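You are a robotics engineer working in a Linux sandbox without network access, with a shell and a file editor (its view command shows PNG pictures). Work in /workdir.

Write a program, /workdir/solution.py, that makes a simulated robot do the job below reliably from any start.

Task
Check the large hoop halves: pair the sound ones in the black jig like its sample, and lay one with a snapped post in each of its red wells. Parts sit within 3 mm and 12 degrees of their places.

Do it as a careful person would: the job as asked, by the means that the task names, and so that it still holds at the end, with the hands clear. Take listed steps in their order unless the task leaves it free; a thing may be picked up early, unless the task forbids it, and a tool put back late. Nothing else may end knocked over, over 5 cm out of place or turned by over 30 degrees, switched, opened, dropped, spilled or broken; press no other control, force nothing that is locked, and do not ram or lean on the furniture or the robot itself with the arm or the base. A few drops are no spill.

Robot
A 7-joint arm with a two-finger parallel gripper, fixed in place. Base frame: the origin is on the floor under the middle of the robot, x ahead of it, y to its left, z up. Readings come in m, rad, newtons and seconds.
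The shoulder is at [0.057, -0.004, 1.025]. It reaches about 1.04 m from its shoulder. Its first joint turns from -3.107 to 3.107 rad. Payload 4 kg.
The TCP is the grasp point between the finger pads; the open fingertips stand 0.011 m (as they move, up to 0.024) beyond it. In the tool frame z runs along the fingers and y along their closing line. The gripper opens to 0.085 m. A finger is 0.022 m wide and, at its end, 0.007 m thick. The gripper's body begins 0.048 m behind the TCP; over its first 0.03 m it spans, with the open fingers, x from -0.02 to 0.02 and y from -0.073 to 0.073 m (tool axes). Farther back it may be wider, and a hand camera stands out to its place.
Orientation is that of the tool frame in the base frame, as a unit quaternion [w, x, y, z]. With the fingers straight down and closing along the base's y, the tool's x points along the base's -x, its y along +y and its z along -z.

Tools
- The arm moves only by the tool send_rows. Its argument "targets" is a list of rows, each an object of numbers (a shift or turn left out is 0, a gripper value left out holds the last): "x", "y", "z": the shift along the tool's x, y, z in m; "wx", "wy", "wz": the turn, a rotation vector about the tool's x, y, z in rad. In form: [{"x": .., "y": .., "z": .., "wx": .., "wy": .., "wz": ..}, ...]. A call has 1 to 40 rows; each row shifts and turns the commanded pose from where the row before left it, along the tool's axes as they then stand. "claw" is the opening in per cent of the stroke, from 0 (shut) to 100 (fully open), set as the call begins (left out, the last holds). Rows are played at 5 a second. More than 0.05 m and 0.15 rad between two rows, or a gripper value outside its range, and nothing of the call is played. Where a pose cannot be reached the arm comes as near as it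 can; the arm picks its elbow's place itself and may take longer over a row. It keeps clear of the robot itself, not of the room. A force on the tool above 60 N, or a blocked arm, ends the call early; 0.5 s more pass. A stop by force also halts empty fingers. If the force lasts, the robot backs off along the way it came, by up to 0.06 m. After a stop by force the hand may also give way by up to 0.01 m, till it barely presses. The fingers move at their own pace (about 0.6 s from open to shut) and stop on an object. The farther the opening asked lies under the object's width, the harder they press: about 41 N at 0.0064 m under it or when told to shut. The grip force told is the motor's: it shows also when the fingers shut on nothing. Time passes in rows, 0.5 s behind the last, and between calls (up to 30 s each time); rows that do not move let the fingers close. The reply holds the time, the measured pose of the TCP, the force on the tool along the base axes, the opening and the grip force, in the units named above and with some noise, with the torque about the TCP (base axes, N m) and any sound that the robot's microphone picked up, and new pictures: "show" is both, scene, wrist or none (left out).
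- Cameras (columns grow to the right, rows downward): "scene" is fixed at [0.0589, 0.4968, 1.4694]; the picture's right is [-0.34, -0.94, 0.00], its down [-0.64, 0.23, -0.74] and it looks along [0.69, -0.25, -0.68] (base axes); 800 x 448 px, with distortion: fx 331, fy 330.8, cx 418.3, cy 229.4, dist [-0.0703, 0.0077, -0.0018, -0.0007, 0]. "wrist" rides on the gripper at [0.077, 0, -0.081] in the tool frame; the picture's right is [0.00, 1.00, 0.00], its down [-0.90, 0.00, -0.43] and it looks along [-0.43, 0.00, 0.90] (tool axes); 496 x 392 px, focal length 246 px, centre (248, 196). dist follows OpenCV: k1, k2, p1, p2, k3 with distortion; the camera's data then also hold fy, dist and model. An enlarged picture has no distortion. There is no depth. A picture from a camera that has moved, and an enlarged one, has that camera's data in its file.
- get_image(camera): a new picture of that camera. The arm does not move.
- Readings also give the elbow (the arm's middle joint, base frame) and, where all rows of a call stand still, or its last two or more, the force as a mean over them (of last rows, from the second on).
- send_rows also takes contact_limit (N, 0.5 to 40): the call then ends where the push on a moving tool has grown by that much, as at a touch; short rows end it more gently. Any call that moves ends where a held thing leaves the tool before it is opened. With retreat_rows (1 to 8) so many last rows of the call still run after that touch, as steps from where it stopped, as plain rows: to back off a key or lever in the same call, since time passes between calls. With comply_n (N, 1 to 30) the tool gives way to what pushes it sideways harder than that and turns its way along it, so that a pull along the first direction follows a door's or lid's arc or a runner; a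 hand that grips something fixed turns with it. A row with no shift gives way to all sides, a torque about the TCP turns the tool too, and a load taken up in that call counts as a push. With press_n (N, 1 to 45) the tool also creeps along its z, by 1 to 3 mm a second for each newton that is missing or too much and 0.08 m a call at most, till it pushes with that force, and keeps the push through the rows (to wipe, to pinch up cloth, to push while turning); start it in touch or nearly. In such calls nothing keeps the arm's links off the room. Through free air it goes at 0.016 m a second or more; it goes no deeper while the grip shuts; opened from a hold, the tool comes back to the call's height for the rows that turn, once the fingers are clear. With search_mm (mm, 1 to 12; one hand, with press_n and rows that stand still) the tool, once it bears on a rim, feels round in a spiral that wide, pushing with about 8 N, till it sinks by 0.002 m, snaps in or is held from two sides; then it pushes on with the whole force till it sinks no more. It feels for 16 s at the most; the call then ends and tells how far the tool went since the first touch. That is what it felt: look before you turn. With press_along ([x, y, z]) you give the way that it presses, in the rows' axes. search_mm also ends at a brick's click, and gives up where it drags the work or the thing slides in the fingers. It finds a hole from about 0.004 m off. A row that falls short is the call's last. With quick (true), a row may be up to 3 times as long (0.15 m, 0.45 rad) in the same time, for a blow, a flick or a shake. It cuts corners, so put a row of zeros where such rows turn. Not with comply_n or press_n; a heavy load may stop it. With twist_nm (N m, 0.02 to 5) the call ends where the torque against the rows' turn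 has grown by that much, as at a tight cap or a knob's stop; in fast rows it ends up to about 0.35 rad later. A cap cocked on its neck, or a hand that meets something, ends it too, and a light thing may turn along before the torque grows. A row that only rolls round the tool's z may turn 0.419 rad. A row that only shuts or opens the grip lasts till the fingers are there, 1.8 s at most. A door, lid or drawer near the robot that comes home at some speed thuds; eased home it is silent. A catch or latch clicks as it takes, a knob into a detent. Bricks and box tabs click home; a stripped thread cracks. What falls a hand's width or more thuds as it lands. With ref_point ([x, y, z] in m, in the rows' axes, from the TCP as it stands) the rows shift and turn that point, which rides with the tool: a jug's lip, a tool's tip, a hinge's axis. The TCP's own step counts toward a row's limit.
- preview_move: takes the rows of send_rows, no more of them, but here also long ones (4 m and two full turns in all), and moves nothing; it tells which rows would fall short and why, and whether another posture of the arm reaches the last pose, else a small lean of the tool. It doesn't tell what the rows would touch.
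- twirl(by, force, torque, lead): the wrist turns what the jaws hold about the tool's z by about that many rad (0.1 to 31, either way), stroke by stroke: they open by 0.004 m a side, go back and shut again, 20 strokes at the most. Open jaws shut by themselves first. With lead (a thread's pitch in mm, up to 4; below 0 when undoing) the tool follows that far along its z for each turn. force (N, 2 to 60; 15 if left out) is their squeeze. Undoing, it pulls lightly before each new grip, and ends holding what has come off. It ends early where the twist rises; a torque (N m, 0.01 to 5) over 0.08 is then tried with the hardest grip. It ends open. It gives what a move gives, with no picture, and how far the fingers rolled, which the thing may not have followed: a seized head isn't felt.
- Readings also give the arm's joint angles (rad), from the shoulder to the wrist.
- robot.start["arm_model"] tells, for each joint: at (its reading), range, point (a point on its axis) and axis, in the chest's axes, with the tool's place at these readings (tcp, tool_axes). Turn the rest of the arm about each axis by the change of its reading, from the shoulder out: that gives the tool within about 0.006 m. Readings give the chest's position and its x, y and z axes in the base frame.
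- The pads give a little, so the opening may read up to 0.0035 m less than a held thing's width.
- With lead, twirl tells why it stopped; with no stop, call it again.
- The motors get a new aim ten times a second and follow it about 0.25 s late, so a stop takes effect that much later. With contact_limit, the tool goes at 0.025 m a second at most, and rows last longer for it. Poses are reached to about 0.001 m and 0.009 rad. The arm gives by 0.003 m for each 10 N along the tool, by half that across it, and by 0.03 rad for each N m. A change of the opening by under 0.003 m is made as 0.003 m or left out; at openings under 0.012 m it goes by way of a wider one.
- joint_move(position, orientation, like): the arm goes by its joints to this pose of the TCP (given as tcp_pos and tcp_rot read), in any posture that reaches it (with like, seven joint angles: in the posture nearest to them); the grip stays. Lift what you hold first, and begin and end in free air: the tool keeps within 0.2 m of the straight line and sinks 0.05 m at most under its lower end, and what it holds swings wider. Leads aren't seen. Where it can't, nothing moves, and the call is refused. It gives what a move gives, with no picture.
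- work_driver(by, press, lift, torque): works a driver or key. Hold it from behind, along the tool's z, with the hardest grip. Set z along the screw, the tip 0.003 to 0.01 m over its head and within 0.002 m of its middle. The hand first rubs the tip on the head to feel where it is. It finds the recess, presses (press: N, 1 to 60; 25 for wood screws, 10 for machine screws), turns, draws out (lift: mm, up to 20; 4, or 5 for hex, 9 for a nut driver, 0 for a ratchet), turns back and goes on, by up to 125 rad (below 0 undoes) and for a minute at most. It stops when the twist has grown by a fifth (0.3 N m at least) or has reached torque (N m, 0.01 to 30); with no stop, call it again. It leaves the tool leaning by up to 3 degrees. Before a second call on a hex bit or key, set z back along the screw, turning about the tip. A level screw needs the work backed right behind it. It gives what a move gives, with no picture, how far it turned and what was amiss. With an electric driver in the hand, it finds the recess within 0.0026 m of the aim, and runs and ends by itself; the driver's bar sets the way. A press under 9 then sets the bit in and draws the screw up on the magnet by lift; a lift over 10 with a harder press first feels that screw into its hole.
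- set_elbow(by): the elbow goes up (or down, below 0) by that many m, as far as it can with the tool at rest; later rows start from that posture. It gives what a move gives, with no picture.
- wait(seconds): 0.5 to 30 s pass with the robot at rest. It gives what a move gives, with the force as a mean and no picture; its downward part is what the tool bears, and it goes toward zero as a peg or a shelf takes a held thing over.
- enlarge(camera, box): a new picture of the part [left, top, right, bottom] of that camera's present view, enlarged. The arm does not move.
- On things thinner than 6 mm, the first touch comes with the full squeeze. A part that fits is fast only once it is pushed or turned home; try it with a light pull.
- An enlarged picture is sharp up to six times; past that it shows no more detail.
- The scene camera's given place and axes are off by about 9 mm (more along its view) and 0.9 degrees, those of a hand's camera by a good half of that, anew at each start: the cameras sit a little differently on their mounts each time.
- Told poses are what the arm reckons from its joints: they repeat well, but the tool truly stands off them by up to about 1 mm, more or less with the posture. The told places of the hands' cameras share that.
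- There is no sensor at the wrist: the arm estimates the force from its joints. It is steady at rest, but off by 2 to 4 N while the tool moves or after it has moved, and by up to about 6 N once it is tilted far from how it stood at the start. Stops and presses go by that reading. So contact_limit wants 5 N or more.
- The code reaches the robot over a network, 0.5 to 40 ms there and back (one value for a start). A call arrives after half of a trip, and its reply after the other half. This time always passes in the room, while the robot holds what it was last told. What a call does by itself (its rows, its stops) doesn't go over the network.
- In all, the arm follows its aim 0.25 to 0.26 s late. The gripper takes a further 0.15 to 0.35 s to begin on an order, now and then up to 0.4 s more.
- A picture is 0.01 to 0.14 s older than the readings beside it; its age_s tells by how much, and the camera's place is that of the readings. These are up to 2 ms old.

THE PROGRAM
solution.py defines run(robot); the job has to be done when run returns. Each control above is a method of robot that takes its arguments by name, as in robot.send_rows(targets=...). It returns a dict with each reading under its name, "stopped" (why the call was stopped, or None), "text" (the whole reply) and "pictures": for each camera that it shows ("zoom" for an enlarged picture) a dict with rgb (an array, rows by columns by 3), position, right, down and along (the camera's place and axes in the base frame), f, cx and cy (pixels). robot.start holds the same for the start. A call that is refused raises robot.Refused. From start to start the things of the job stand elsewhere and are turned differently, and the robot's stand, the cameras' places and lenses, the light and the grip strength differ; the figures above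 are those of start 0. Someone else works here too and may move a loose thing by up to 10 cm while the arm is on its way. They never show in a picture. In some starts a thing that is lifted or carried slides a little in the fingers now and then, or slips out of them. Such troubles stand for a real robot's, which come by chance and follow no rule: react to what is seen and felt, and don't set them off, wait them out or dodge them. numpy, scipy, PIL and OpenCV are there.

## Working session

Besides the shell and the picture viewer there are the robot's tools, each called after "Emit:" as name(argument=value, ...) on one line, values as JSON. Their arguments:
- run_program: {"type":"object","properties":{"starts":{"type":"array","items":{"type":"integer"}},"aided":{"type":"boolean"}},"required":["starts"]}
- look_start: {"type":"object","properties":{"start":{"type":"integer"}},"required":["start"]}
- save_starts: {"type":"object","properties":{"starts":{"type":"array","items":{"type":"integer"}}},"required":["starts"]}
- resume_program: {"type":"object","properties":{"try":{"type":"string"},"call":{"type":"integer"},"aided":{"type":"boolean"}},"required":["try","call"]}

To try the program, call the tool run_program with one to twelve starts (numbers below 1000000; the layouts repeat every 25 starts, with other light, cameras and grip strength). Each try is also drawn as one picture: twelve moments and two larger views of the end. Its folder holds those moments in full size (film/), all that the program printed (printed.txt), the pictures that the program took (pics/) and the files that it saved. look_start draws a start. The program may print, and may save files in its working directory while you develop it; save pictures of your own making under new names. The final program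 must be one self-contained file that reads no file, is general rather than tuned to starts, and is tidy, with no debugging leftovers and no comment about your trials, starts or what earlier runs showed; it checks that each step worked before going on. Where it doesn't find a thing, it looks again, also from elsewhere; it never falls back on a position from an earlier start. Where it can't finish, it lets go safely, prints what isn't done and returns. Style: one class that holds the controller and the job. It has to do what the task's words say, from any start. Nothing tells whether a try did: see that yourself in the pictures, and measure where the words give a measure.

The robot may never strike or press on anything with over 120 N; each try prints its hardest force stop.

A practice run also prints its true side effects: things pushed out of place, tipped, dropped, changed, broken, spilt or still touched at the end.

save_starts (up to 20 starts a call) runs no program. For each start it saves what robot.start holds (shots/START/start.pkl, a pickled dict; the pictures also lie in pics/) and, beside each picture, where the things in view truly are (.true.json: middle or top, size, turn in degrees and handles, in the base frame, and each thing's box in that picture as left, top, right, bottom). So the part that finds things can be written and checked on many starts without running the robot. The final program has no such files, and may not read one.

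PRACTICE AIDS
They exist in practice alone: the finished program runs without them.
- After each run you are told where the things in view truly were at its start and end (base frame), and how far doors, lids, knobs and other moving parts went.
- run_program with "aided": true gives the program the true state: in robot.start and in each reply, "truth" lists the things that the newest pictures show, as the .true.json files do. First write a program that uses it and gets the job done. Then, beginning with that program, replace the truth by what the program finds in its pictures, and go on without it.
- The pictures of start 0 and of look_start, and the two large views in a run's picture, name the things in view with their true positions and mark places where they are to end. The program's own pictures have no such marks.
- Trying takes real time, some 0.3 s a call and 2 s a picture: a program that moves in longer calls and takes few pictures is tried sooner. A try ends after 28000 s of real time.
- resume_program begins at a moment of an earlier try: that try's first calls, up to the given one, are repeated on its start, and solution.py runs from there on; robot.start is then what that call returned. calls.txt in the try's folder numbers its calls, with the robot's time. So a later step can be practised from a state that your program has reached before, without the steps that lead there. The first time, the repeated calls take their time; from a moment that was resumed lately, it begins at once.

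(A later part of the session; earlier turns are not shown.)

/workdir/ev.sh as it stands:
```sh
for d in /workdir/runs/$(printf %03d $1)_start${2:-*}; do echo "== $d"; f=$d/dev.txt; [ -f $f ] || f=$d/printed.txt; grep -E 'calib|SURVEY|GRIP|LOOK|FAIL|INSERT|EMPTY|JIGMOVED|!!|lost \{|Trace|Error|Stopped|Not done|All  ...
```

Emit:
run_program(starts=[10,14,6], aided=true)

```text
start 10: the program ran to its end; ended at 353 s after 197 calls; force stops 0; side effects: none; picture: runs/014_start10/film.png
truly, at the start (base frame, m): black pairing jig middle [0.575, 0.15, 0.767], turned -90.0 degrees; beaded catch half middle [0.465, 0.268, 0.764], turned 143.0 degrees; post half middle [0.471, 0.188, 0.764], turned 75.0 degrees; beaded catch half middle [0.471, 0.109, 0.764], turned -99.0 degrees; post half middle [0.423, 0.037, 0.764], turned 81.0 degrees; beaded catch half middle [0.622, -0.066, 0.764], turned -84.0 degrees; post half middle [0.697, -0.037, 0.764], turned -47.0 degrees; beaded catch half middle [0.488, -0.217, 0.764], turned 104.0 degrees; broken hoop half middle [0.457, -0.038, 0.764], turned 92.0 degrees; post half middle [0.513, -0.028, 0.764], turned 140.0 degrees; beaded catch half middle [0.514, -0.17, 0.764], turned 62.0 degrees
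truly, at the end (base frame, m): black pairing jig middle [0.597, 0.129, 0.767], turned -90.0 degrees; post half middle [0.471, 0.188, 0.764], turned 75.0 degrees; post half middle [0.562, -0.066, 0.77], turned 1.0 degrees; beaded catch half middle [0.622, -0.066, 0.764], turned -84.0 degrees; post half middle [0.697, -0.037, 0.764], turned -47.0 degrees; beaded catch half middle [0.488, -0.217, 0.764], turned 104.0 degrees; broken hoop half middle [0.562, -0.126, 0.769], turned -4.0 degrees; post half middle [0.513, -0.028, 0.764], turned 140.0 degrees; beaded catch half middle [0.514, -0.17, 0.764], turned 62.0 degrees; broken parts tray middle [0.71, 0.065, 0.77], turned 86.0 degrees; good parts tray middle [0.815, 0.065, 0.77], turned 93.0 degrees; bent parts tray middle [0.81, 0.19, 0.77], turned 88.0 degrees
truly, parts that move: samples drawer slides from 0 (shut) to 105 (open) mm: 0 at the start, 0 to 0 on the way, 0 at the end; plated drawer slides from 0 (shut) to 105 (open) mm: 0 at the start, 0 to 0 on the way, 0 at the end; gold drawer slides from 0 (shut) to 105 (open) mm: 0 at the start, 0 to 0 on the way, 0 at the end; recast drawer slides from 0 (shut) to 105 (open) mm: 0 at the start, 0 to 0 on the way, 0 at the end
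Not done: 7 of the post halves not in place.
Not done: 7 of the catch halves not in place.
Not done: 2 of the broken halves not in place.

start 14: the program ran to its end; ended at 217 s after 125 calls; force stops 0; side effects: none; picture: runs/014_start14/film.png
truly, at the start (base frame, m): black pairing jig middle [0.725, -0.05, 0.767], turned -90.0 degrees; post half middle [0.612, -0.12, 0.764], turned -128.0 degrees; beaded catch half middle [0.613, 0.062, 0.764], turned -13.0 degrees; post half middle [0.631, -0.062, 0.764], turned -159.0 degrees; broken hoop half middle [0.627, 0.158, 0.764], turned 98.0 degrees; beaded catch half middle [0.598, 0.286, 0.764], turned 107.0 degrees; post half middle [0.754, 0.129, 0.764], turned -180.0 degrees; beaded catch half middle [0.696, 0.253, 0.764], turned -139.0 degrees; post half middle [0.723, 0.183, 0.764], turned -158.0 degrees; beaded catch half middle [0.707, 0.126, 0.764], turned -132.0 degrees; post half middle [0.78, -0.285, 0.764], turned 59.0 degrees; beaded catch half middle [0.688, -0.327, 0.764], turned 44.0 degrees; post half middle [0.683, -0.228, 0.764], turned 149.0 degrees; beaded catch half middle [0.566, -0.186, 0.764], turned 74.0 degrees; broken hoop half middle [0.648, -0.412, 0.764], turned 22.0 degrees; post half middle [0.634, -0.246, 0.764], turned -157.0 degrees
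truly, at the end (base frame, m): black pairing jig middle [0.725, -0.05, 0.767], turned -90.0 degrees; post half middle [0.611, -0.115, 0.764], turned -136.0 degrees; beaded catch half middle [0.613, 0.062, 0.764], turned -13.0 degrees; post half middle [0.631, -0.062, 0.764], turned -159.0 degrees; broken hoop half middle [0.63, 0.158, 0.764], turned 98.0 degrees; beaded catch half middle [0.598, 0.286, 0.764], turned 107.0 degrees; post half middle [0.754, 0.129, 0.764], turned -180.0 degrees; beaded catch half middle [0.696, 0.253, 0.764], turned -139.0 degrees; post half middle [0.723, 0.183, 0.764], turned -158.0 degrees; beaded catch half middle [0.707, 0.126, 0.764], turned -132.0 degrees; post half middle [0.78, -0.285, 0.764], turned 59.0 degrees; post half middle [0.683, -0.228, 0.764], turned 149.0 degrees; post half middle [0.634, -0.246, 0.764], turned -157.0 degrees; magnifying glass middle [0.845, 0.07, 0.769], turned 105.0 degrees; lid middle [0.855, 0.28, 0.811], turned 94.0 degrees; packing box middle [0.855, 0.28, 0.786], turned 94.0 degrees
Not done: 7 of the post halves not in place.
Not done: 7 of the catch halves not in place.
Not done: 2 of the broken halves not in place.

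start 6: the program ran to its end; ended at 231 s after 128 calls; force stops 0; side effects: none; picture: runs/014_start6/film.png
truly, at the start (base frame, m): black pairing jig middle [0.725, 0.0, 0.767], turned -90.0 degrees; post half middle [0.617, 0.325, 0.764], turned 113.0 degrees; beaded catch half middle [0.573, 0.069, 0.764], turned 94.0 degrees; post half middle [0.751, 0.382, 0.764], turned 52.0 degrees; broken hoop half middle [0.69, 0.245, 0.764], turned 31.0 degrees; beaded catch half middle [0.569, -0.052, 0.764], turned 143.0 degrees; post half middle [0.572, 0.119, 0.764], turned -133.0 degrees; beaded catch half middle [0.738, 0.212, 0.764], turned 0.0 degrees; post half middle [0.656, 0.171, 0.764], turned -171.0 degrees; beaded catch half middle [0.562, -0.266, 0.764], turned 15.0 degrees; post half middle [0.568, 0.002, 0.764], turned -26.0 degrees; beaded catch half middle [0.641, -0.196, 0.764], turned -105.0 degrees; post half middle [0.59, -0.207, 0.764], turned 55.0 degrees; beaded catch half middle [0.68, -0.235, 0.764], turned -92.0 degrees; broken hoop half middle [0.62, 0.007, 0.764], turned 75.0 degrees; post half middle [0.633, -0.286, 0.764], turned -24.0 degrees
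truly, at the end (base frame, m): black pairing jig middle [0.725, 0.0, 0.767], turned -90.0 degrees; post half middle [0.617, 0.325, 0.764], turned 113.0 degrees; beaded catch half middle [0.573, 0.069, 0.764], turned 94.0 degrees; post half middle [0.751, 0.382, 0.764], turned 52.0 degrees; broken hoop half middle [0.69, 0.245, 0.764], turned 31.0 degrees; beaded catch half middle [0.609, -0.085, 0.769], turned 163.0 degrees; post half middle [0.572, 0.119, 0.764], turned -133.0 degrees; beaded catch half middle [0.738, 0.212, 0.764], turned 0.0 degrees; post half middle [0.656, 0.171, 0.764], turned -171.0 degrees; beaded catch half middle [0.562, -0.266, 0.764], turned 15.0 degrees; post half middle [0.61, 0.221, 0.764], turned -82.0 degrees; beaded catch half middle [0.641, -0.196, 0.764], turned -105.0 degrees; post half middle [0.59, -0.207, 0.764], turned 55.0 degrees; beaded catch half middle [0.68, -0.235, 0.764], turned -92.0 degrees; broken hoop half middle [0.624, 0.003, 0.764], turned 74.0 degrees; post half middle [0.633, -0.286, 0.764], turned -24.0 degrees
Not done: 7 of the post halves not in place.
Not done: 7 of the catch halves not in place.
Not done: 2 of the broken halves not in place.
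```

```bash
cd /workdir && N=40 W=150 sh ev.sh 14
```

```text
== /workdir/runs/014_start10
[11 39] calib True [ 0.0028 -0.002   0.0042  0.007  -0.0047  0.0042] [0.5753 0.1494 0.7589] -89.95
[14 45] !! feel [0.7 0.4 0.2] [0.4, -0.8, 7.2]
[18 56] !! feel [ 0.3 -0.5  0.2] [2.4, -0.4, 5.6]
[48 83] SURVEY {'catch': 7, 'post': 7, 'broken': 2, 'Jcatch': 1}  [0.77, 0.84, 0.86, 0.87]
[50 87]  LOOK upturned UPTURNEDc [470.8 107.6 762.6] yaw -98.6 sc 1.00 0 | T beaded [0.471, 0.109, 0.764] -99.0 0
[50 87]  GRIP (1.0, array([ 1.18, -0.  ,  0.  ]), 0.038) r 0.431
[63 109]  LOOK upturned UPTURNEDc [544.4 351.7 762.6] yaw -55.4 sc 1.00 0 | T beaded [0.544, 0.353, 0.764] -55.0 0
[63 109]  GRIP (1.0, array([ 1.93, -0.  ,  0.  ]), 0.038) r 0.604
[76 130]  LOOK upturned UPTURNEDc [504.3 392.2 762.6] yaw -49.8 sc 1.00 0 | T beaded [0.503, 0.394, 0.764] -50.0 0
[76 130]  GRIP (1.0, array([ 2.03, -0.  ,  0.  ]), 0.038) r 0.599
[89 151]  LOOK upturned UPTURNEDc [564.9 351.7 762.6] yaw -54.9 sc 1.00 0 | T beaded [0.564, 0.353, 0.764] -55.0 0
[89 151]  GRIP (1.0, array([ 1.94, -0.  ,  0.  ]), 0.038) r 0.621
[102 171]  LOOK upturned UPTURNEDc [504.6 391.5 762.6] yaw -47.8 sc 1.00 0 | T beaded [0.504, 0.393, 0.764] -48.0 0
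[115 197]  LOOK standing STANDINGc [560.3 349.8 762.6] yaw -42.0 sc 0.00 False | T beaded [0.561, 0.352, 0.769] 46.0 90
[121 210]  RELEASE-EMPTY 0.022 0.1 [0.5562 0.3542 0.7665]
[123 212]  PICKFAIL 0.0389 0.1 z 27.6
[125 217] !! RESULT catch None [('bead', 90)]
[127 220]  LOOK upturned UPTURNEDp [424.   33.8 762.6] yaw 80.9 sc 0.89 0 | T post h [0.423, 0.037, 0.764] 81.0 0
[127 220]  GRIP (1.5, array([ 0.02, -0.  ,  0.  ]), 0.019) r 0.366
[142 244]  LOOK upturned UPTURNEDp [ 566.  -127.7  762.6] yaw 77.5 sc 0.89 0 | T post h [0.566, -0.124, 0.764] 78.0 0
[157 273]  LOOK standing STANDINGc [568.  -67.1 762.6] yaw -88.3 sc 0.00 False | T post h [0.567, -0.066, 0.77] 2.0 90
[163 286]  RELEASE-EMPTY 0.022 0.1 [ 0.5683 -0.0609  0.7662]
[165 288]  PICKFAIL 0.0392 0.1 z 27.9
[167 293] !! RESULT post None [('post', 90)]
[169 295]  LOOK upturned UPTURNEDb [457.4 -39.6 762.6] yaw 91.5 sc 0.89 0 | T broken [0.457, -0.038, 0.764] 92.0 0
[184 326]  LOOK standing STANDINGc [ 568.4 -127.3  762.6] yaw -93.6 sc 0.00 False | T broken [0.569, -0.126, 0.769] -3.0 90
[192 344]  RELEASE-EMPTY 0.0223 0.1 [ 0.5692 -0.1213  0.7665]
[194 346]  PICKFAIL 0.0392 0.0 z 27.3
[196 351] !! RESULT broken None [('brok', 90)]
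Not done: 7 of the post halves not in place.
Not done: 7 of the catch halves not in place.
Not done: 2 of the broken halves not in place.
== /workdir/runs/014_start14
[11 37] calib True [0.0011 0.0023 0.0117 0.0083 0.0036 0.0049] [ 0.7241 -0.0508  0.7591] -90.03
[14 43] !! feel [ 0.1 -0.2 -0.6] [-0.8, 0.1, 3.8]
[18 55] !! feel [ 0.2 -0.  -0.8] [-1.1, -0.6, 1.5]
[42 78] SURVEY {'catch': 7, 'post': 7, 'broken': 2}  [0.87, 0.9, 0.91, 0.93]
[44 82]  LOOK upturned UPTURNEDc [ 565.4 -186.   762.8] yaw 74.5 sc 1.00 0 | T beaded [0.566, -0.186, 0.764] 74.0 0
[44 82]  GRIP (1.5, array([-0.45, -0.  ,  0.  ]), 0.019) r 0.536
[57 101]  LOOK upturned UPTURNEDc [ 572.4 -313.2  762.8] yaw 58.3 sc 1.00 0 | T beaded [0.572, -0.313, 0.764] 58.0 0
[70 125]  LOOK standing STANDINGc [ 573.2 -255.5  762.8] yaw 56.3 sc 0.00 False | T beaded [0.574, -0.255, 0.769] 145.0 90
[70 125]  GRIP (1.0, array([-0.59, -0.  ,  0.  ]), 0.024) r 0.569
[82 143]  LOOK standing STANDINGc [ 573.3 -330.1  762.8] yaw 58.4 sc 0.00 False | T beaded [0.574, -0.33, 0.769] 148.0 90
[88 155]  RELEASE-EMPTY 0.0216 0.1 [ 0.5704 -0.3349  0.7665]
[90 158]  PICKFAIL 0.0384 0.1 z 27.6
[92 162] !! RESULT catch None [('bead', 90)]
[94 165]  LOOK upturned UPTURNEDp [ 611.4 -118.6  762.8] yaw -128.3 sc 0.89 0 | T post h [0.612, -0.12, 0.764] -128.0 0
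[101 178]  RELEASE-EMPTY 0.0224 0.0 [ 0.6133 -0.1159  0.7698]
[103 181]  PICKFAIL 0.0364 0.1 z 30.9
[105 186] !! RESULT post post [ 611.1 -112.7  762.8] yaw -136.1 sc 0.89 [('post', 0)]
[110 191]  LOOK upturned UPTURNEDb [626.4 156.1 762.8] yaw 98.1 sc 1.00 0 | T broken [0.627, 0.158, 0.764] 98.0 0
[117 204]  RELEASE-EMPTY 0.0228 0.1 [0.6283 0.153  0.771 ]
[119 208]  PICKFAIL 0.0368 0.1 z 32.4
[121 214] !! RESULT broken broken [629.4 156.1 762.8] yaw 98.3 sc 0.97 [('brok', 0)]
Not done: 7 of the post halves not in place.
Not done: 7 of the catch halves not in place.
Not done: 2 of the broken halves not in place.
== /workdir/runs/014_start6
[11 37] calib True [-0.0028 -0.0039  0.014   0.0143  0.0074  0.0073] [0.7239 0.0004 0.7601] -89.86
[14 43] !! feel [ 0.  -0.3 -0.3] [1.5, 2.2, 4.5]
[18 55] !! feel [ 0.5  0.3 -0.4] [0.0, -0.5, 3.8]
[40 78] SURVEY {'catch': 7, 'post': 7, 'broken': 2}  [0.89, 0.89, 0.93, 0.96]
[42 82]  LOOK upturned UPTURNEDc [567.8 -50.6 763.9] yaw 143.8 sc 1.00 0 | T beaded [0.569, -0.052, 0.764] 143.0 0
[42 82]  GRIP (1.5, array([ 0.77, -0.  ,  0.  ]), 0.019) r 0.517
[55 104]  LOOK upturned UPTURNEDc [ 613.6 -143.5  763.9] yaw 74.2 sc 1.00 0 | T beaded [0.614, -0.145, 0.764] 74.0 0
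[68 128]  LOOK standing STANDINGc [613.4 -85.8 763.9] yaw 73.6 sc 0.00 False | T beaded [0.615, -0.086, 0.769] 163.0 90
[74 142]  RELEASE-EMPTY 0.0219 0.1 [ 0.6114 -0.0921  0.7671]
[76 145]  PICKFAIL 0.0393 0.0 z 27.0
[78 149] !! RESULT catch None [('bead', 90)]
[80 151]  LOOK upturned UPTURNEDp [564.4   2.4 763.9] yaw -25.6 sc 0.93 0 | T post h [0.568, 0.002, 0.764] -26.0 0
[80 151]  GRIP (1.0, array([-0.2, -0. ,  0. ]), 0.038) r 0.514
[93 174]  LOOK upturned UPTURNEDp [612.  220.3 763.9] yaw -69.2 sc 0.94 0 | T post h [0.616, 0.219, 0.764] -69.0 0
[100 188]  RELEASE-EMPTY 0.0225 0.0 [0.6109 0.2227 0.7709]
[102 191]  PICKFAIL 0.0372 0.0 z 30.9
[104 197] !! RESULT post post [606.9 222.9 763.9] yaw -81.9 sc 0.94 [('post', 0)]
[109 201]  LOOK upturned UPTURNEDb [618.8   6.  763.9] yaw 75.1 sc 1.00 0 | T broken [0.62, 0.007, 0.764] 75.0 0
[120 219]  RELEASE-EMPTY 0.0225 0.1 [0.619  0.0026 0.771 ]
[122 222]  PICKFAIL 0.0372 0.1 z 31.0
[124 228] !! RESULT broken broken [622.3   2.7 763.9] yaw 74.1 sc 1.00 [('brok', 0)]
Not done: 7 of the post halves not in place.
Not done: 7 of the catch halves not in place.
Not done: 2 of the broken halves not in place.
```

```bash
cd /workdir && wc -l src/*.py && cat build.sh && cat src/a_vision.py
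```

```text
  525 src/a_vision.py
  626 src/b_job.py
   13 src/x1.py
   17 src/x2.py
   14 src/x3.py
   68 src/x_base.py
  100 src/x_exp1.py
  113 src/x_exp2.py
   99 src/z_dev.py
 1575 total
cd /workdir
if [ "$1" = final ]; then cat src/a_vision.py src/b_job.py > solution.py; else cat src/a_vision.py src/b_job.py src/z_dev.py $1 > solution.py; fi
python3 -c "import solution"
"""Sort the large hoop halves: sound pairs into the jig's nests, broken ones into its wells.

Lengths are in metres and angles in radians.  The jig's frame has its origin on the table
under the plate's middle, x towards the wells and y towards the labels.  A half's frame is
that of the nest it would sit in: origin under the hoop's centre, knuckle at -y, post at +y.
"""
import itertools
from collections import Counter, namedtuple

import cv2
import numpy as np
from scipy.ndimage import binary_opening, distance_transform_edt, map_coordinates
from scipy.optimize import least_squares
from scipy.spatial.transform import Rotation

MM = 0.001
UP = np.array([0.0, 0.0, 1.0])

# The jig.
PLATE = np.array([133, 61]) * MM
FLOOR, RIM, WELL_RIM = 6 * MM, 8.5 * MM, 10.5 * MM
NESTS = np.array([(x, y, 0) for y in (19, -29) for x in (-102, -52, -2, 48)]) * MM + FLOOR * UP
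BOSS, GROOVE, COLLAR = 10.25 * MM, 17.15 * MM, 19.9 * MM    # radii of a nest's three walls
STOPS = NESTS + [-0.85 * MM, 13.75 * MM, RIM - FLOOR]
STOP_AREA = 61 * MM ** 2
WELLS = np.array([(104, 19.5, 0), (104, -29.5, 0)]) * MM + FLOOR * UP

# The halves.  Angles along the hoop count from the knuckle.
RING, HEIGHT, KNUCKLE = 14 * MM, 7.5 * MM, 2.58 * MM
SIDE = {"post": -1, "broken": -1, "catch": 1}
WALL_FROM = np.radians(13.4)
WALL_TO = {-1: np.radians(145.5), 1: np.radians(152.4)}
WALL_TOP = {-1: HEIGHT, 1: 6.9 * MM}
KNUCKLE_TOP = {-1: 3.45 * MM, 1: HEIGHT}
POST_TO, POST_TOP = np.radians(202), 4.0 * MM
MIDDLE = np.array([7.5 * MM, -2 * MM, HEIGHT / 2])

# The hand.  Its frame is the tool's, moved out to the fingertips.
TIP, STROKE, PAD = 24 * MM, 85.3 * MM, 11 * MM
FINGERS_DOWN = np.diag([1.0, -1.0, -1.0])
TOUCH = 8.0
CLEAR_HEIGHT, CARRY_HEIGHT, HOVER = 80 * MM, 28 * MM, 20 * MM
SURROUNDINGS = 70 * MM

# A half lies flat, upturned or standing on its outer wall.  It is righted in quarter turns,
# which end with the hand at this tilt and height.
STEEP = 0.95
QUARTER_TURNS = {"upturned": (-0.45, 8 * MM), "standing": (STEEP, 13 * MM)}

View = namedtuple("View", "rgb pos rot f centre")
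Frame = namedtuple("Frame", "pos rot")
Half = namedtuple("Half", "kind pos rot score lie", defaults=(np.eye(3), 0, "flat"))
Grip = namedtuple("Grip", "pos rot opening shut cost")

# Where the halves belong, in the order of work: each catch's knuckle lies over its post half's.
PLACES = [Half(kind, nest) for nest in NESTS[1:] for kind in ("post", "catch")]
PLACES += [Half("broken", well + [8 * MM, 2 * MM, 0]) for well in WELLS]
SAMPLE = [Half(kind, NESTS[0]) for kind in ("post", "catch")]


# ---------------------------------------------------------------- geometry

def wrap(angle):
    return (angle + np.pi) % (2 * np.pi) - np.pi


def about_z(angle):
    c, s = np.cos(angle), np.sin(angle)
    return np.array([[c, -s, 0], [s, c, 0], [0, 0, 1]])


def turn(vector):
    return cv2.Rodrigues(np.asarray(vector, float))[0]


def bearing(vector):
    return np.arctan2(vector[1], vector[0])


def yaw_of(thing):
    return bearing(thing.rot[:, 1]) - np.pi / 2


def lean_of(thing):
    return np.arccos(np.clip(thing.rot[2, 2], -1, 1))


def to_world(frame, points):
    return frame.pos + np.asarray(points) @ frame.rot.T


def to_local(frame, points):
    return (np.asarray(points) - frame.pos) @ frame.rot


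def placed(frame, thing):
    """A thing given in this frame, as it stands in the room."""
    return thing._replace(pos=to_world(frame, thing.pos), rot=frame.rot @ thing.rot)


def relative(frame, thing):
    """A thing in the room, as it stands in this frame."""
    return thing._replace(pos=to_local(frame, thing.pos), rot=frame.rot.T @ thing.rot)


def raised(thing, height):
    return thing._replace(pos=thing.pos + height * UP)


def flat_distance(a, b):
    return np.linalg.norm((np.asarray(a) - b)[..., :2], axis=-1)


def radial(side, angles):
    """Unit vectors from the hoop's centre to these angles along a half."""
    return np.stack([side * np.sin(angles), -np.cos(angles), np.zeros_like(angles)], -1)


def wall(side, share):
    """Outward directions and half thickness of the wall at these shares of its length."""
    out = radial(side, WALL_FROM + (WALL_TO[side] - WALL_FROM) * share)
    return out, (1.53 + 0.66 * np.sin(np.pi * share))[:, None] * MM


def knuckle_rim(side, angles):
    out = np.stack([side * np.cos(angles), np.sin(angles), np.zeros_like(angles)], -1)
    return out * KNUCKLE + [0, -RING, KNUCKLE_TOP[side]], out


def outline(side):
    """Points on the edges of a half's upper faces, and their outward normals."""
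    out, thick = wall(side, np.linspace(0.03, 0.97, 22))
    points, normals = [out * (RING + thick), out * (RING - thick)], [out, -out]
    across = RING + np.linspace(-0.8, 0.8, 6)[:, None] * MM
    for end, facing in [(WALL_TO[side], 1)] + [(WALL_FROM, -1)] * (side < 0):
        points.append(across * radial(side, end))
        normals.append(np.tile(radial(side, end + facing * np.pi / 2), (6, 1)))
    rim, rim_out = knuckle_rim(side, np.radians(np.linspace(65, 295, 14)))
    return np.vstack([np.vstack(points) + WALL_TOP[side] * UP, rim]), np.vstack(normals + [rim_out])


def middle(half):
    return to_world(half, MIDDLE * [SIDE[half.kind], 1, 1])


def standing_half(point, rot):
    """A half of unknown kind on edge at this point, along y, to be laid down towards x."""
    return Half("catch", point - rot @ (MIDDLE * [1, 1, 0]), rot, lie="standing")


def on_jig(jig, half):
    return bool(np.all(abs(to_local(jig, middle(half))[:2]) < PLATE + 5 * MM))


def fits_place(half, place):
    """Whether a half lies at this place and, in a nest, wholly within the groove."""
    out, thick = wall(SIDE[half.kind], np.linspace(0, 1, 15))
    radii = flat_distance(to_world(half, out * RING), place.pos)[:, None]
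    overlap = max((radii + thick - GROOVE).max(), (BOSS - radii + thick).max())
    return (flat_distance(middle(half), middle(place)) < 2.4 * MM
            and abs(wrap(yaw_of(half))) < np.radians(9)
            and (place.kind == "broken" or overlap < 0.6 * MM))


# ---------------------------------------------------------------- pictures

def make_view(picture, mount):
    """A picture with its camera's place corrected by the mount's shift and turn."""
    rot = np.array([picture["right"], picture["down"], picture["along"]]).T
    return View(np.asarray(picture["rgb"]), picture["position"] + rot @ mount[:3],
                rot @ turn(mount[3:]), picture["f"],
                np.array([picture["cx"], picture["cy"]]) - 0.5)


def project(view, points):
    local = to_local(view, points)
    return local[..., :2] / np.maximum(local[..., 2:], MM) * view.f + view.centre


def unproject(view, pixels, height):
    flat = (np.asarray(pixels, float) - view.centre) / view.f
    rays = np.concatenate([flat, np.ones_like(flat[..., :1])], -1) @ view.rot.T
    return view.pos + rays * (height - view.pos[2]) / np.minimum(rays[..., 2:], -0.01)


def sample(view, image, points):
    """Values of a one-channel image at points in the room; nan outside the picture."""
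    pixels = project(view, points)
    return map_coordinates(image, [pixels[..., 1], pixels[..., 0]], order=1, cval=np.nan)


def pixel_size(view, point):
    return to_local(view, point)[2] / view.f


def whiteness(view):
    """Low on the table, the jig, the stops and the wells; high on a half's upper face."""
    return cv2.GaussianBlur(view.rgb.astype(np.float32), (0, 0), 0.6).min(2)


def unexplained(view, jig, halves):
    """The whiteness, with these halves and the jig's labels painted out."""
    white = whiteness(view)
    mask = np.zeros(white.shape, np.uint8)
    labels = [(x, y, FLOOR) for x in (-PLATE[0], PLATE[0]) for y in (42 * MM, PLATE[1])]
    pieces = [to_world(jig, labels)]
    for half in halves:
        end = POST_TO if half.kind == "post" else WALL_TO[1]
        out = radial(SIDE[half.kind], np.linspace(-0.25, end + 0.1, 14))
        ring = np.stack([out * (RING + across) + height * UP
                         for across in (-3 * MM, 3 * MM) for height in (2 * MM, HEIGHT)], 1)
        pieces += list(to_world(half, np.concatenate([ring[:-1], ring[1:]], 1)))
    for piece in pieces:
        cv2.fillConvexPoly(mask, cv2.convexHull(np.round(project(view, piece)).astype(np.int32)), 1)
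    size = int(7 * MM / pixel_size(view, unproject(view, view.centre, jig.pos[2]))) + 3
    return np.where(cv2.dilate(mask, None), cv2.erode(white, np.ones((size, size))), white)


def yellow_spots(view):
    """Centres and pixel areas of the yellow patches that lie wholly in the picture."""
    red, green, blue = view.rgb.astype(np.float32).transpose(2, 0, 1)
    yellow = (np.minimum(red, green) - blue > 0.22 * red + 8) & (red > 0.9 * green)
    bridge = np.ones((5, 5))
    yellow = cv2.morphologyEx(yellow.astype(np.uint8), cv2.MORPH_CLOSE, bridge)
    count, labels, boxes, _ = cv2.connectedComponentsWithStats(yellow)
    spots = []
    for label in range(1, count):
        left, top, width, height, area = boxes[label]
        if area < 4 or min(left, top, red.shape[1] - left - width, red.shape[0] - top - height) < 3:
            continue
        window = np.s_[top - 1:top + height + 1, left - 1:left + width + 1]
        patch = labels[window] == label
        level = red[window] / np.percentile(red[window][patch], 80)
        weight = np.clip((level - 0.62) / 0.16, 0, 1) * cv2.dilate(patch.astype(np.uint8), None)
        moments = cv2.moments(weight)
        spots.append([left - 1 + moments["m10"] / moments["m00"],
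                      top - 1 + moments["m01"] / moments["m00"], moments["m00"]])
    spots = np.reshape(spots, (-1, 3))
    return spots[:, :2], spots[:, 2]


def find_jig(view):
    """The jig's frame, from the grid of yellow stops with the red wells at its end."""
    pixels, _ = yellow_spots(view)
    rays = unproject(view, pixels, view.pos[2] - 1) - view.pos
    seen, model = rays[:, 0] + 1j * rays[:, 1], STOPS[:, 0] + 1j * STOPS[:, 1]
    rgb = view.rgb.astype(np.float32)
    redness = rgb[..., 0] / (rgb[..., 1] + 10)
    best, best_count = None, 4
    for a in range(len(seen)):
        for b, m in itertools.product(np.argsort(abs(seen - seen[a]))[1:5], (0, 1, 2, 4, 5, 6)):
            scale = (model[m + 1] - model[m]) / (seen[b] - seen[a])
            misses = abs((seen - seen[a]) * scale + model[m] - model[:, None])
            hit = misses.min(1) < 6 * MM
            if hit.sum() <= best_count or not 0.1 < abs(scale) < 0.9:
                continue
            scale, shift = np.polyfit(seen[misses.argmin(1)[hit]], model[hit], 1)
            origin = -shift / scale * abs(scale)
            jig = Frame(view.pos + [origin.real, origin.imag, -abs(scale) - RIM],
                        about_z(-np.angle(scale)))
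            corners = WELLS[:, None] + np.array([(-1, -1, 0), (1, 1, 0), (1, -1, 0)]) * 16 * MM
            if np.sum(sample(view, redness, to_world(jig, corners)) > 1.25) >= 3:
                best, best_count = jig, hit.sum()
    return best


def match_stops(view, jig, reach):
    """Indices and pixels of the stops that show whole, within reach of their places."""
    pixels, areas = yellow_spots(view)
    places = unproject(view, pixels, jig.pos[2] + RIM)
    depths = to_local(view, places)[:, 2]
    sizes = areas * depths ** 3 / view.f ** 2 / (view.pos[2] - jig.pos[2] - RIM) / STOP_AREA
    misses = flat_distance(places[:, None], to_world(jig, STOPS))
    good = (misses.min(1) < reach) & (abs(np.log(sizes)) < 0.15 + 30 * reach)
    return misses.argmin(1)[good], pixels[good]


def fit_mount(pictures, mount, jig):
    """The camera mount and jig frame that fit the stops in all pictures, and the misses."""
    def unpack(x):
        return x[:6], Frame(x[6:9], about_z(x[9]))

    def misses(x):
        mount, jig = unpack(x)
        parts = []
        for picture, (stops, pixels) in zip(pictures, matches):
            places = unproject(make_view(picture, mount), pixels, jig.pos[2] + RIM)
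            parts.append((places - to_world(jig, STOPS[stops]))[:, :2].ravel())
        return np.concatenate(parts)

    spread = np.array([0.005, 0.005, 0.012, 0.008, 0.008, 0.008])
    x = np.r_[mount, jig.pos, yaw_of(jig)]
    for reach in (20 * MM, 4 * MM, 1.2 * MM):
        mount, jig = unpack(x)
        matches = [match_stops(make_view(picture, mount), jig, reach) for picture in pictures]
        x = least_squares(lambda x: np.r_[misses(x) / (0.3 * MM), x[:6] / spread], x,
                          loss="soft_l1", x_scale=MM).x
    return *unpack(x), misses(x)


def track_jig(view, table):
    """The jig's frame on a table of known height, or None if it doesn't show."""
    def misses(x):
        return (places - to_world(unpack(x), STOPS[stops]))[:, :2].ravel() / (0.25 * MM)

    def unpack(x):
        return Frame(np.r_[x[:2], table], about_z(x[2]))

    rough = find_jig(view)
    if rough is None:
        return None
    x = np.r_[unproject(view, project(view, rough.pos), table)[:2], yaw_of(rough)]
    stops, pixels = match_stops(view, unpack(x), 6 * MM)
    if len(stops) < 3:
        return None
    places = unproject(view, pixels, table + RIM)
    return unpack(least_squares(misses, x, loss="soft_l1", x_scale=MM).x)


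def align_nests(view, jig):
    """The jig's frame, shifted onto the nests' dark walls in a close view, or None."""
    out = radial(1, np.linspace(0, 2 * np.pi, 48, endpoint=False))
    points, normals = [], []
    for nest in to_world(jig, NESTS):
        for radius, facing in ((BOSS, 1), (GROOVE, -1), (COLLAR, 1)):
            foot = nest + radius * out
            shows = facing * ((view.pos - foot) * out).sum(1) > 0.02
            points += [foot + (RIM - FLOOR) * UP, foot[shows]]
            normals += [facing * out, -facing * out[shows]]
    points, normals = np.vstack(points), np.vstack(normals)
    grey = cv2.GaussianBlur(view.rgb.astype(np.float32).max(2), (0, 0), 1.0)
    grey = np.log(np.minimum(grey, np.percentile(grey, 60)) + 8)
    seen = np.isfinite(sample(view, grey, points))
    shifts = ground_grid(np.zeros(3), 1.8 * MM, 0.12 * MM).reshape(-1, 1, 3)
    lit, dark = (sample(view, grey, shifts + (points + side * 0.2 * MM * normals)[seen])
                 for side in (-1, 1))
    scores = np.nansum(np.tanh(4 * (lit - dark)), 1)
    return Frame(jig.pos + shifts[scores.argmax(), 0], jig.rot) if scores.max() > 20 else None


def ground_grid(centre, half_size, step):
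    line = np.arange(-round(half_size / step), round(half_size / step) + 1) * step
    x, y = np.meshgrid(line, line)
    return centre + np.stack([x, y, np.zeros_like(x)], -1)


def spot_arcs(view, white, centre, half_size):
    """The middles of the bright arcs of a half's size in a square of the table."""
    step, radius = 1.25 * MM, 16
    grid = ground_grid(centre + HEIGHT * UP, half_size + radius * step, step)
    patch = np.nan_to_num(sample(view, white, grid))
    out, thick = wall(1, np.linspace(0, 1, 16))
    shape = np.vstack([out * (RING + thick), (out * (RING - thick))[::-1]]) - MIDDLE
    likeness = 0
    for yaw in np.radians(np.arange(0, 360, 15)):
        mask = np.zeros((2 * radius + 1, 2 * radius + 1), np.uint8)
        corners = ((shape @ about_z(yaw).T)[:, :2] / step + radius) * 16
        cv2.fillPoly(mask, [np.round(corners).astype(np.int32)], 1, shift=4)
        halo = cv2.dilate(mask, None, iterations=3) - mask
        inner, outer, power = (cv2.filter2D(image, -1, (part / part.sum()).astype(np.float32))
                               for image, part in ((patch, mask), (patch, halo), (patch ** 2, halo)))
        unrest = np.sqrt(np.maximum(power - outer ** 2, 0))
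        likeness = np.maximum(likeness, (inner - outer) / (unrest + 12))
    inside = np.s_[radius:-radius, radius:-radius]
    peaks = (likeness > 1.2) & (likeness == cv2.dilate(likeness, np.ones((21, 21))))
    return grid[inside][peaks[inside]] - HEIGHT / 2 * UP


def spot_lumps(view, white, centre, half_size):
    """The bright patches of a half's length in a square of the table, as halves on edge."""
    step = 0.8 * MM
    grid = ground_grid(centre + RIM * UP, half_size, step)
    patch = np.nan_to_num(sample(view, white, grid), nan=255)
    relief = cv2.morphologyEx(patch, cv2.MORPH_TOPHAT, np.ones((21, 21)))
    bright = cv2.morphologyEx((relief > 45).astype(np.uint8), cv2.MORPH_CLOSE, np.ones((5, 5)))
    lumps = []
    for contour in cv2.findContours(bright, cv2.RETR_LIST, cv2.CHAIN_APPROX_SIMPLE)[0]:
        corners = cv2.boxPoints(cv2.minAreaRect(contour)) * step + grid[0, 0, :2]
        short, long = sorted(np.diff(corners[:3], axis=0), key=np.linalg.norm)
        if 20 * MM < np.hypot(*long) < 42 * MM and 4 * MM < np.hypot(*short) < 22 * MM:
            lumps.append(standing_half(np.r_[corners.mean(0), centre[2]], about_z(bearing(short))))
    return lumps


def guess_halves(view, white, near, reach):
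    """For either hand of half, the flat pose round this point that looks most like it."""
    step, radius = 0.5 * MM, 19 * MM
    top = near + HEIGHT / 2 * UP
    patch = sample(view, white, ground_grid(top, radius + reach, step))
    if np.isnan(patch).mean() > 0.8:
        return []
    patch = np.nan_to_num(patch, nan=np.nanmedian(patch)).astype(np.float32)
    slope = (top - view.pos) / (view.pos[2] - top[2])
    size = 2 * round(radius / step) + 1
    guesses = []
    for kind in ("broken", "catch"):
        side = SIDE[kind]
        out, thick = wall(side, np.linspace(0, 1, 16))
        shapes = [np.vstack([out * (RING + thick), (out * (RING - thick))[::-1]]) + HEIGHT * UP,
                  knuckle_rim(side, np.linspace(0, 2 * np.pi, 12))[0]]
        offset = middle(Half(kind, np.zeros(3)))
        options = []
        for yaw in np.radians(np.arange(0, 360, 5)):
            rot, mask = about_z(yaw), np.zeros((size, size), np.uint8)
            for shape in shapes:
                flat = (shape - offset) @ rot.T + np.outer(shape[:, 2] - HEIGHT, slope)
                corners = np.round((flat[:, :2] + radius) / step * 16).astype(np.int32)
                cv2.fillPoly(mask, [corners], 1, shift=4)
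            halo = cv2.dilate(mask, None, iterations=3) - mask
            pattern = (mask / mask.sum() - halo / halo.sum()).astype(np.float32)
            _, score, _, at = cv2.minMaxLoc(cv2.matchTemplate(patch, pattern, cv2.TM_CCORR))
            shift = np.r_[np.array(at) * step - reach, 0]
            options.append(Half(kind, near + shift - rot @ offset, rot, score))
        guesses.append(max(options, key=lambda half: half.score))
    return guesses


def bright_edges(view, white, points, normals, span):
    """Where, along each normal, a bright face ends; and whether there is such an edge."""
    steps = np.linspace(-span, span, 31)
    lines = sample(view, white, points[:, None] + normals[:, None] * steps[:, None])
    inside = np.isfinite(lines).all(1)
    lines = np.nan_to_num(lines)
    darkest = 15 + lines[:, 15:].argmin(1)
    low = lines[np.arange(len(lines)), darkest][:, None]
    lines = np.where(np.arange(31) > darkest[:, None], low, lines) - low
    contrast = lines.max(1)
    bright = np.clip(4 * lines / (contrast[:, None] + 1e-6) - 1.5, 0, 1)
    reach = np.maximum.accumulate(bright[:, ::-1], 1).sum(1) - 15.5
    found = inside & (contrast > max(20, 0.45 * np.percentile(contrast, 75)))
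    return points + normals * (reach * span / 15)[:, None], found


def fit_half(view, white, guess, loose=False):
    """Fit a half's outline to the picture; if loose, its height and lean may change too.

    The score is the share of the outline that lies on an edge.
    """
    points, normals = outline(SIDE[guess.kind])
    pixel = pixel_size(view, guess.pos)
    noise = 0.06 * MM + 0.3 * pixel
    pivot = middle(guess)
    spread = np.r_[5 * MM, 5 * MM, 1.5 * MM if loose else 1e-6, [0.1 if loose else 1e-5] * 2,
                   0.5, 0.3 * pixel]

    def moved(x):
        rot = turn(x[3:6])
        return guess._replace(pos=pivot + x[:3] + rot @ (guess.pos - pivot), rot=rot @ guess.rot)

    def misses(x):
        half = moved(x)
        eye = to_local(half, view.pos)
        rays = to_local(half, edges) - eye
        on_face = eye + rays * ((points[:, 2] - eye[2]) / rays[:, 2])[:, None]
        return (((on_face - points) * normals).sum(1) - x[6])[found] / noise

    x = np.zeros(7)
    for span in (2.0 * MM, 1.3 * MM, 0.7 * MM, 0.5 * MM):
        half = moved(x)
        edges, found = bright_edges(view, white, to_world(half, points), normals @ half.rot.T,
                                    span + 1.5 * pixel)
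        x = spread * least_squares(lambda y: np.r_[misses(y * spread), np.repeat(y / 3, 9)],
                                   x / spread, loss="cauchy", max_nfev=15).x
    return moved(x)._replace(score=np.sum(abs(misses(x)) < 2) / len(points))


def post_shows(view, white, half):
    """The share of the post's outer stretch along which a thin bright wire is seen."""
    out = radial(-1, np.linspace(np.radians(166), POST_TO - 0.07, 12))
    radii = RING + np.linspace(-2.4, 2.4, 25) * MM
    lines = sample(view, white, to_world(half, out[:, None] * radii[:, None] + POST_TOP * UP))
    ground = np.maximum(lines[:, :9].min(1), lines[:, -9:].min(1))
    face = sample(view, white, to_world(half, wall(-1, np.linspace(0.1, 0.9, 9))[0] * RING + HEIGHT * UP))
    return np.mean(lines[:, 8:17].max(1) - ground > 0.25 * (np.median(face) - np.median(ground)))


def kind_of(view, white, half):
    if half.kind == "catch":
        return "catch"
    return "post" if post_shows(view, white, half) > 0.4 else "broken"


def underside_shows(view, half):
    return 0


def read_half(view, novel, near, reach, loose):
    """The half whose middle lies within reach of this point, with its kind, or None."""
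    white = whiteness(view)
    fits = [fit_half(view, white, guess, loose) for guess in guess_halves(view, novel, near, reach)]
    half = max(fits, key=lambda half: half.score, default=None)
    if half is None or half.score < 0.6:
        return None
    return half._replace(kind=kind_of(view, white, half))


def clearance_maps(view, half, jig):
    """Round a half, the distances to any other thing and to bulky things beside the jig."""
    def distances(mask):
        if not mask.any():
            return np.full(mask.shape, SURROUNDINGS)
        return MM * (distance_transform_edt(~mask) - distance_transform_edt(mask))

    grid = ground_grid(middle(half) + 2 * MM * UP, SURROUNDINGS, MM)
    smooth = cv2.GaussianBlur(view.rgb.astype(np.float32) + 1, (0, 0), 1.5)
    red, green, blue = (sample(view, smooth[..., channel], grid) for channel in range(3))
    on_plate = (abs(to_local(jig, grid)[..., :2]) < PLATE + 3 * MM).all(-1)
    things = red / green > 0.82
    bulky = binary_opening(things & ~on_plate, np.ones((11, 11)))
    if on_jig(jig, half):
        white = np.minimum(red, blue)
        things = np.where(on_plate, white > 1.8 * np.nanmedian(white[on_plate]), things)
    own = to_local(half, grid)
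    itself = (flat_distance(own, 0) < RING + 4.5 * MM) & (own[..., 0] * SIDE[half.kind] > -8 * MM)
    if half.lie == "standing":
        itself = flat_distance(grid, middle(half)) < 21 * MM
    return distances(binary_opening(things & ~itself, np.ones((2, 2)))), distances(bulky)


def is_bare(view, point, radius):
    """Whether nothing but table shows within this radius of a point."""
    grid = ground_grid(point, radius, MM)
    smooth = cv2.GaussianBlur(view.rgb.astype(np.float32) + 1, (0, 0), 1.5)
    things = sample(view, smooth[..., 0] / smooth[..., 1], grid) > 0.82
    return np.sum(things & (flat_distance(grid, point) < radius)) < 8
```

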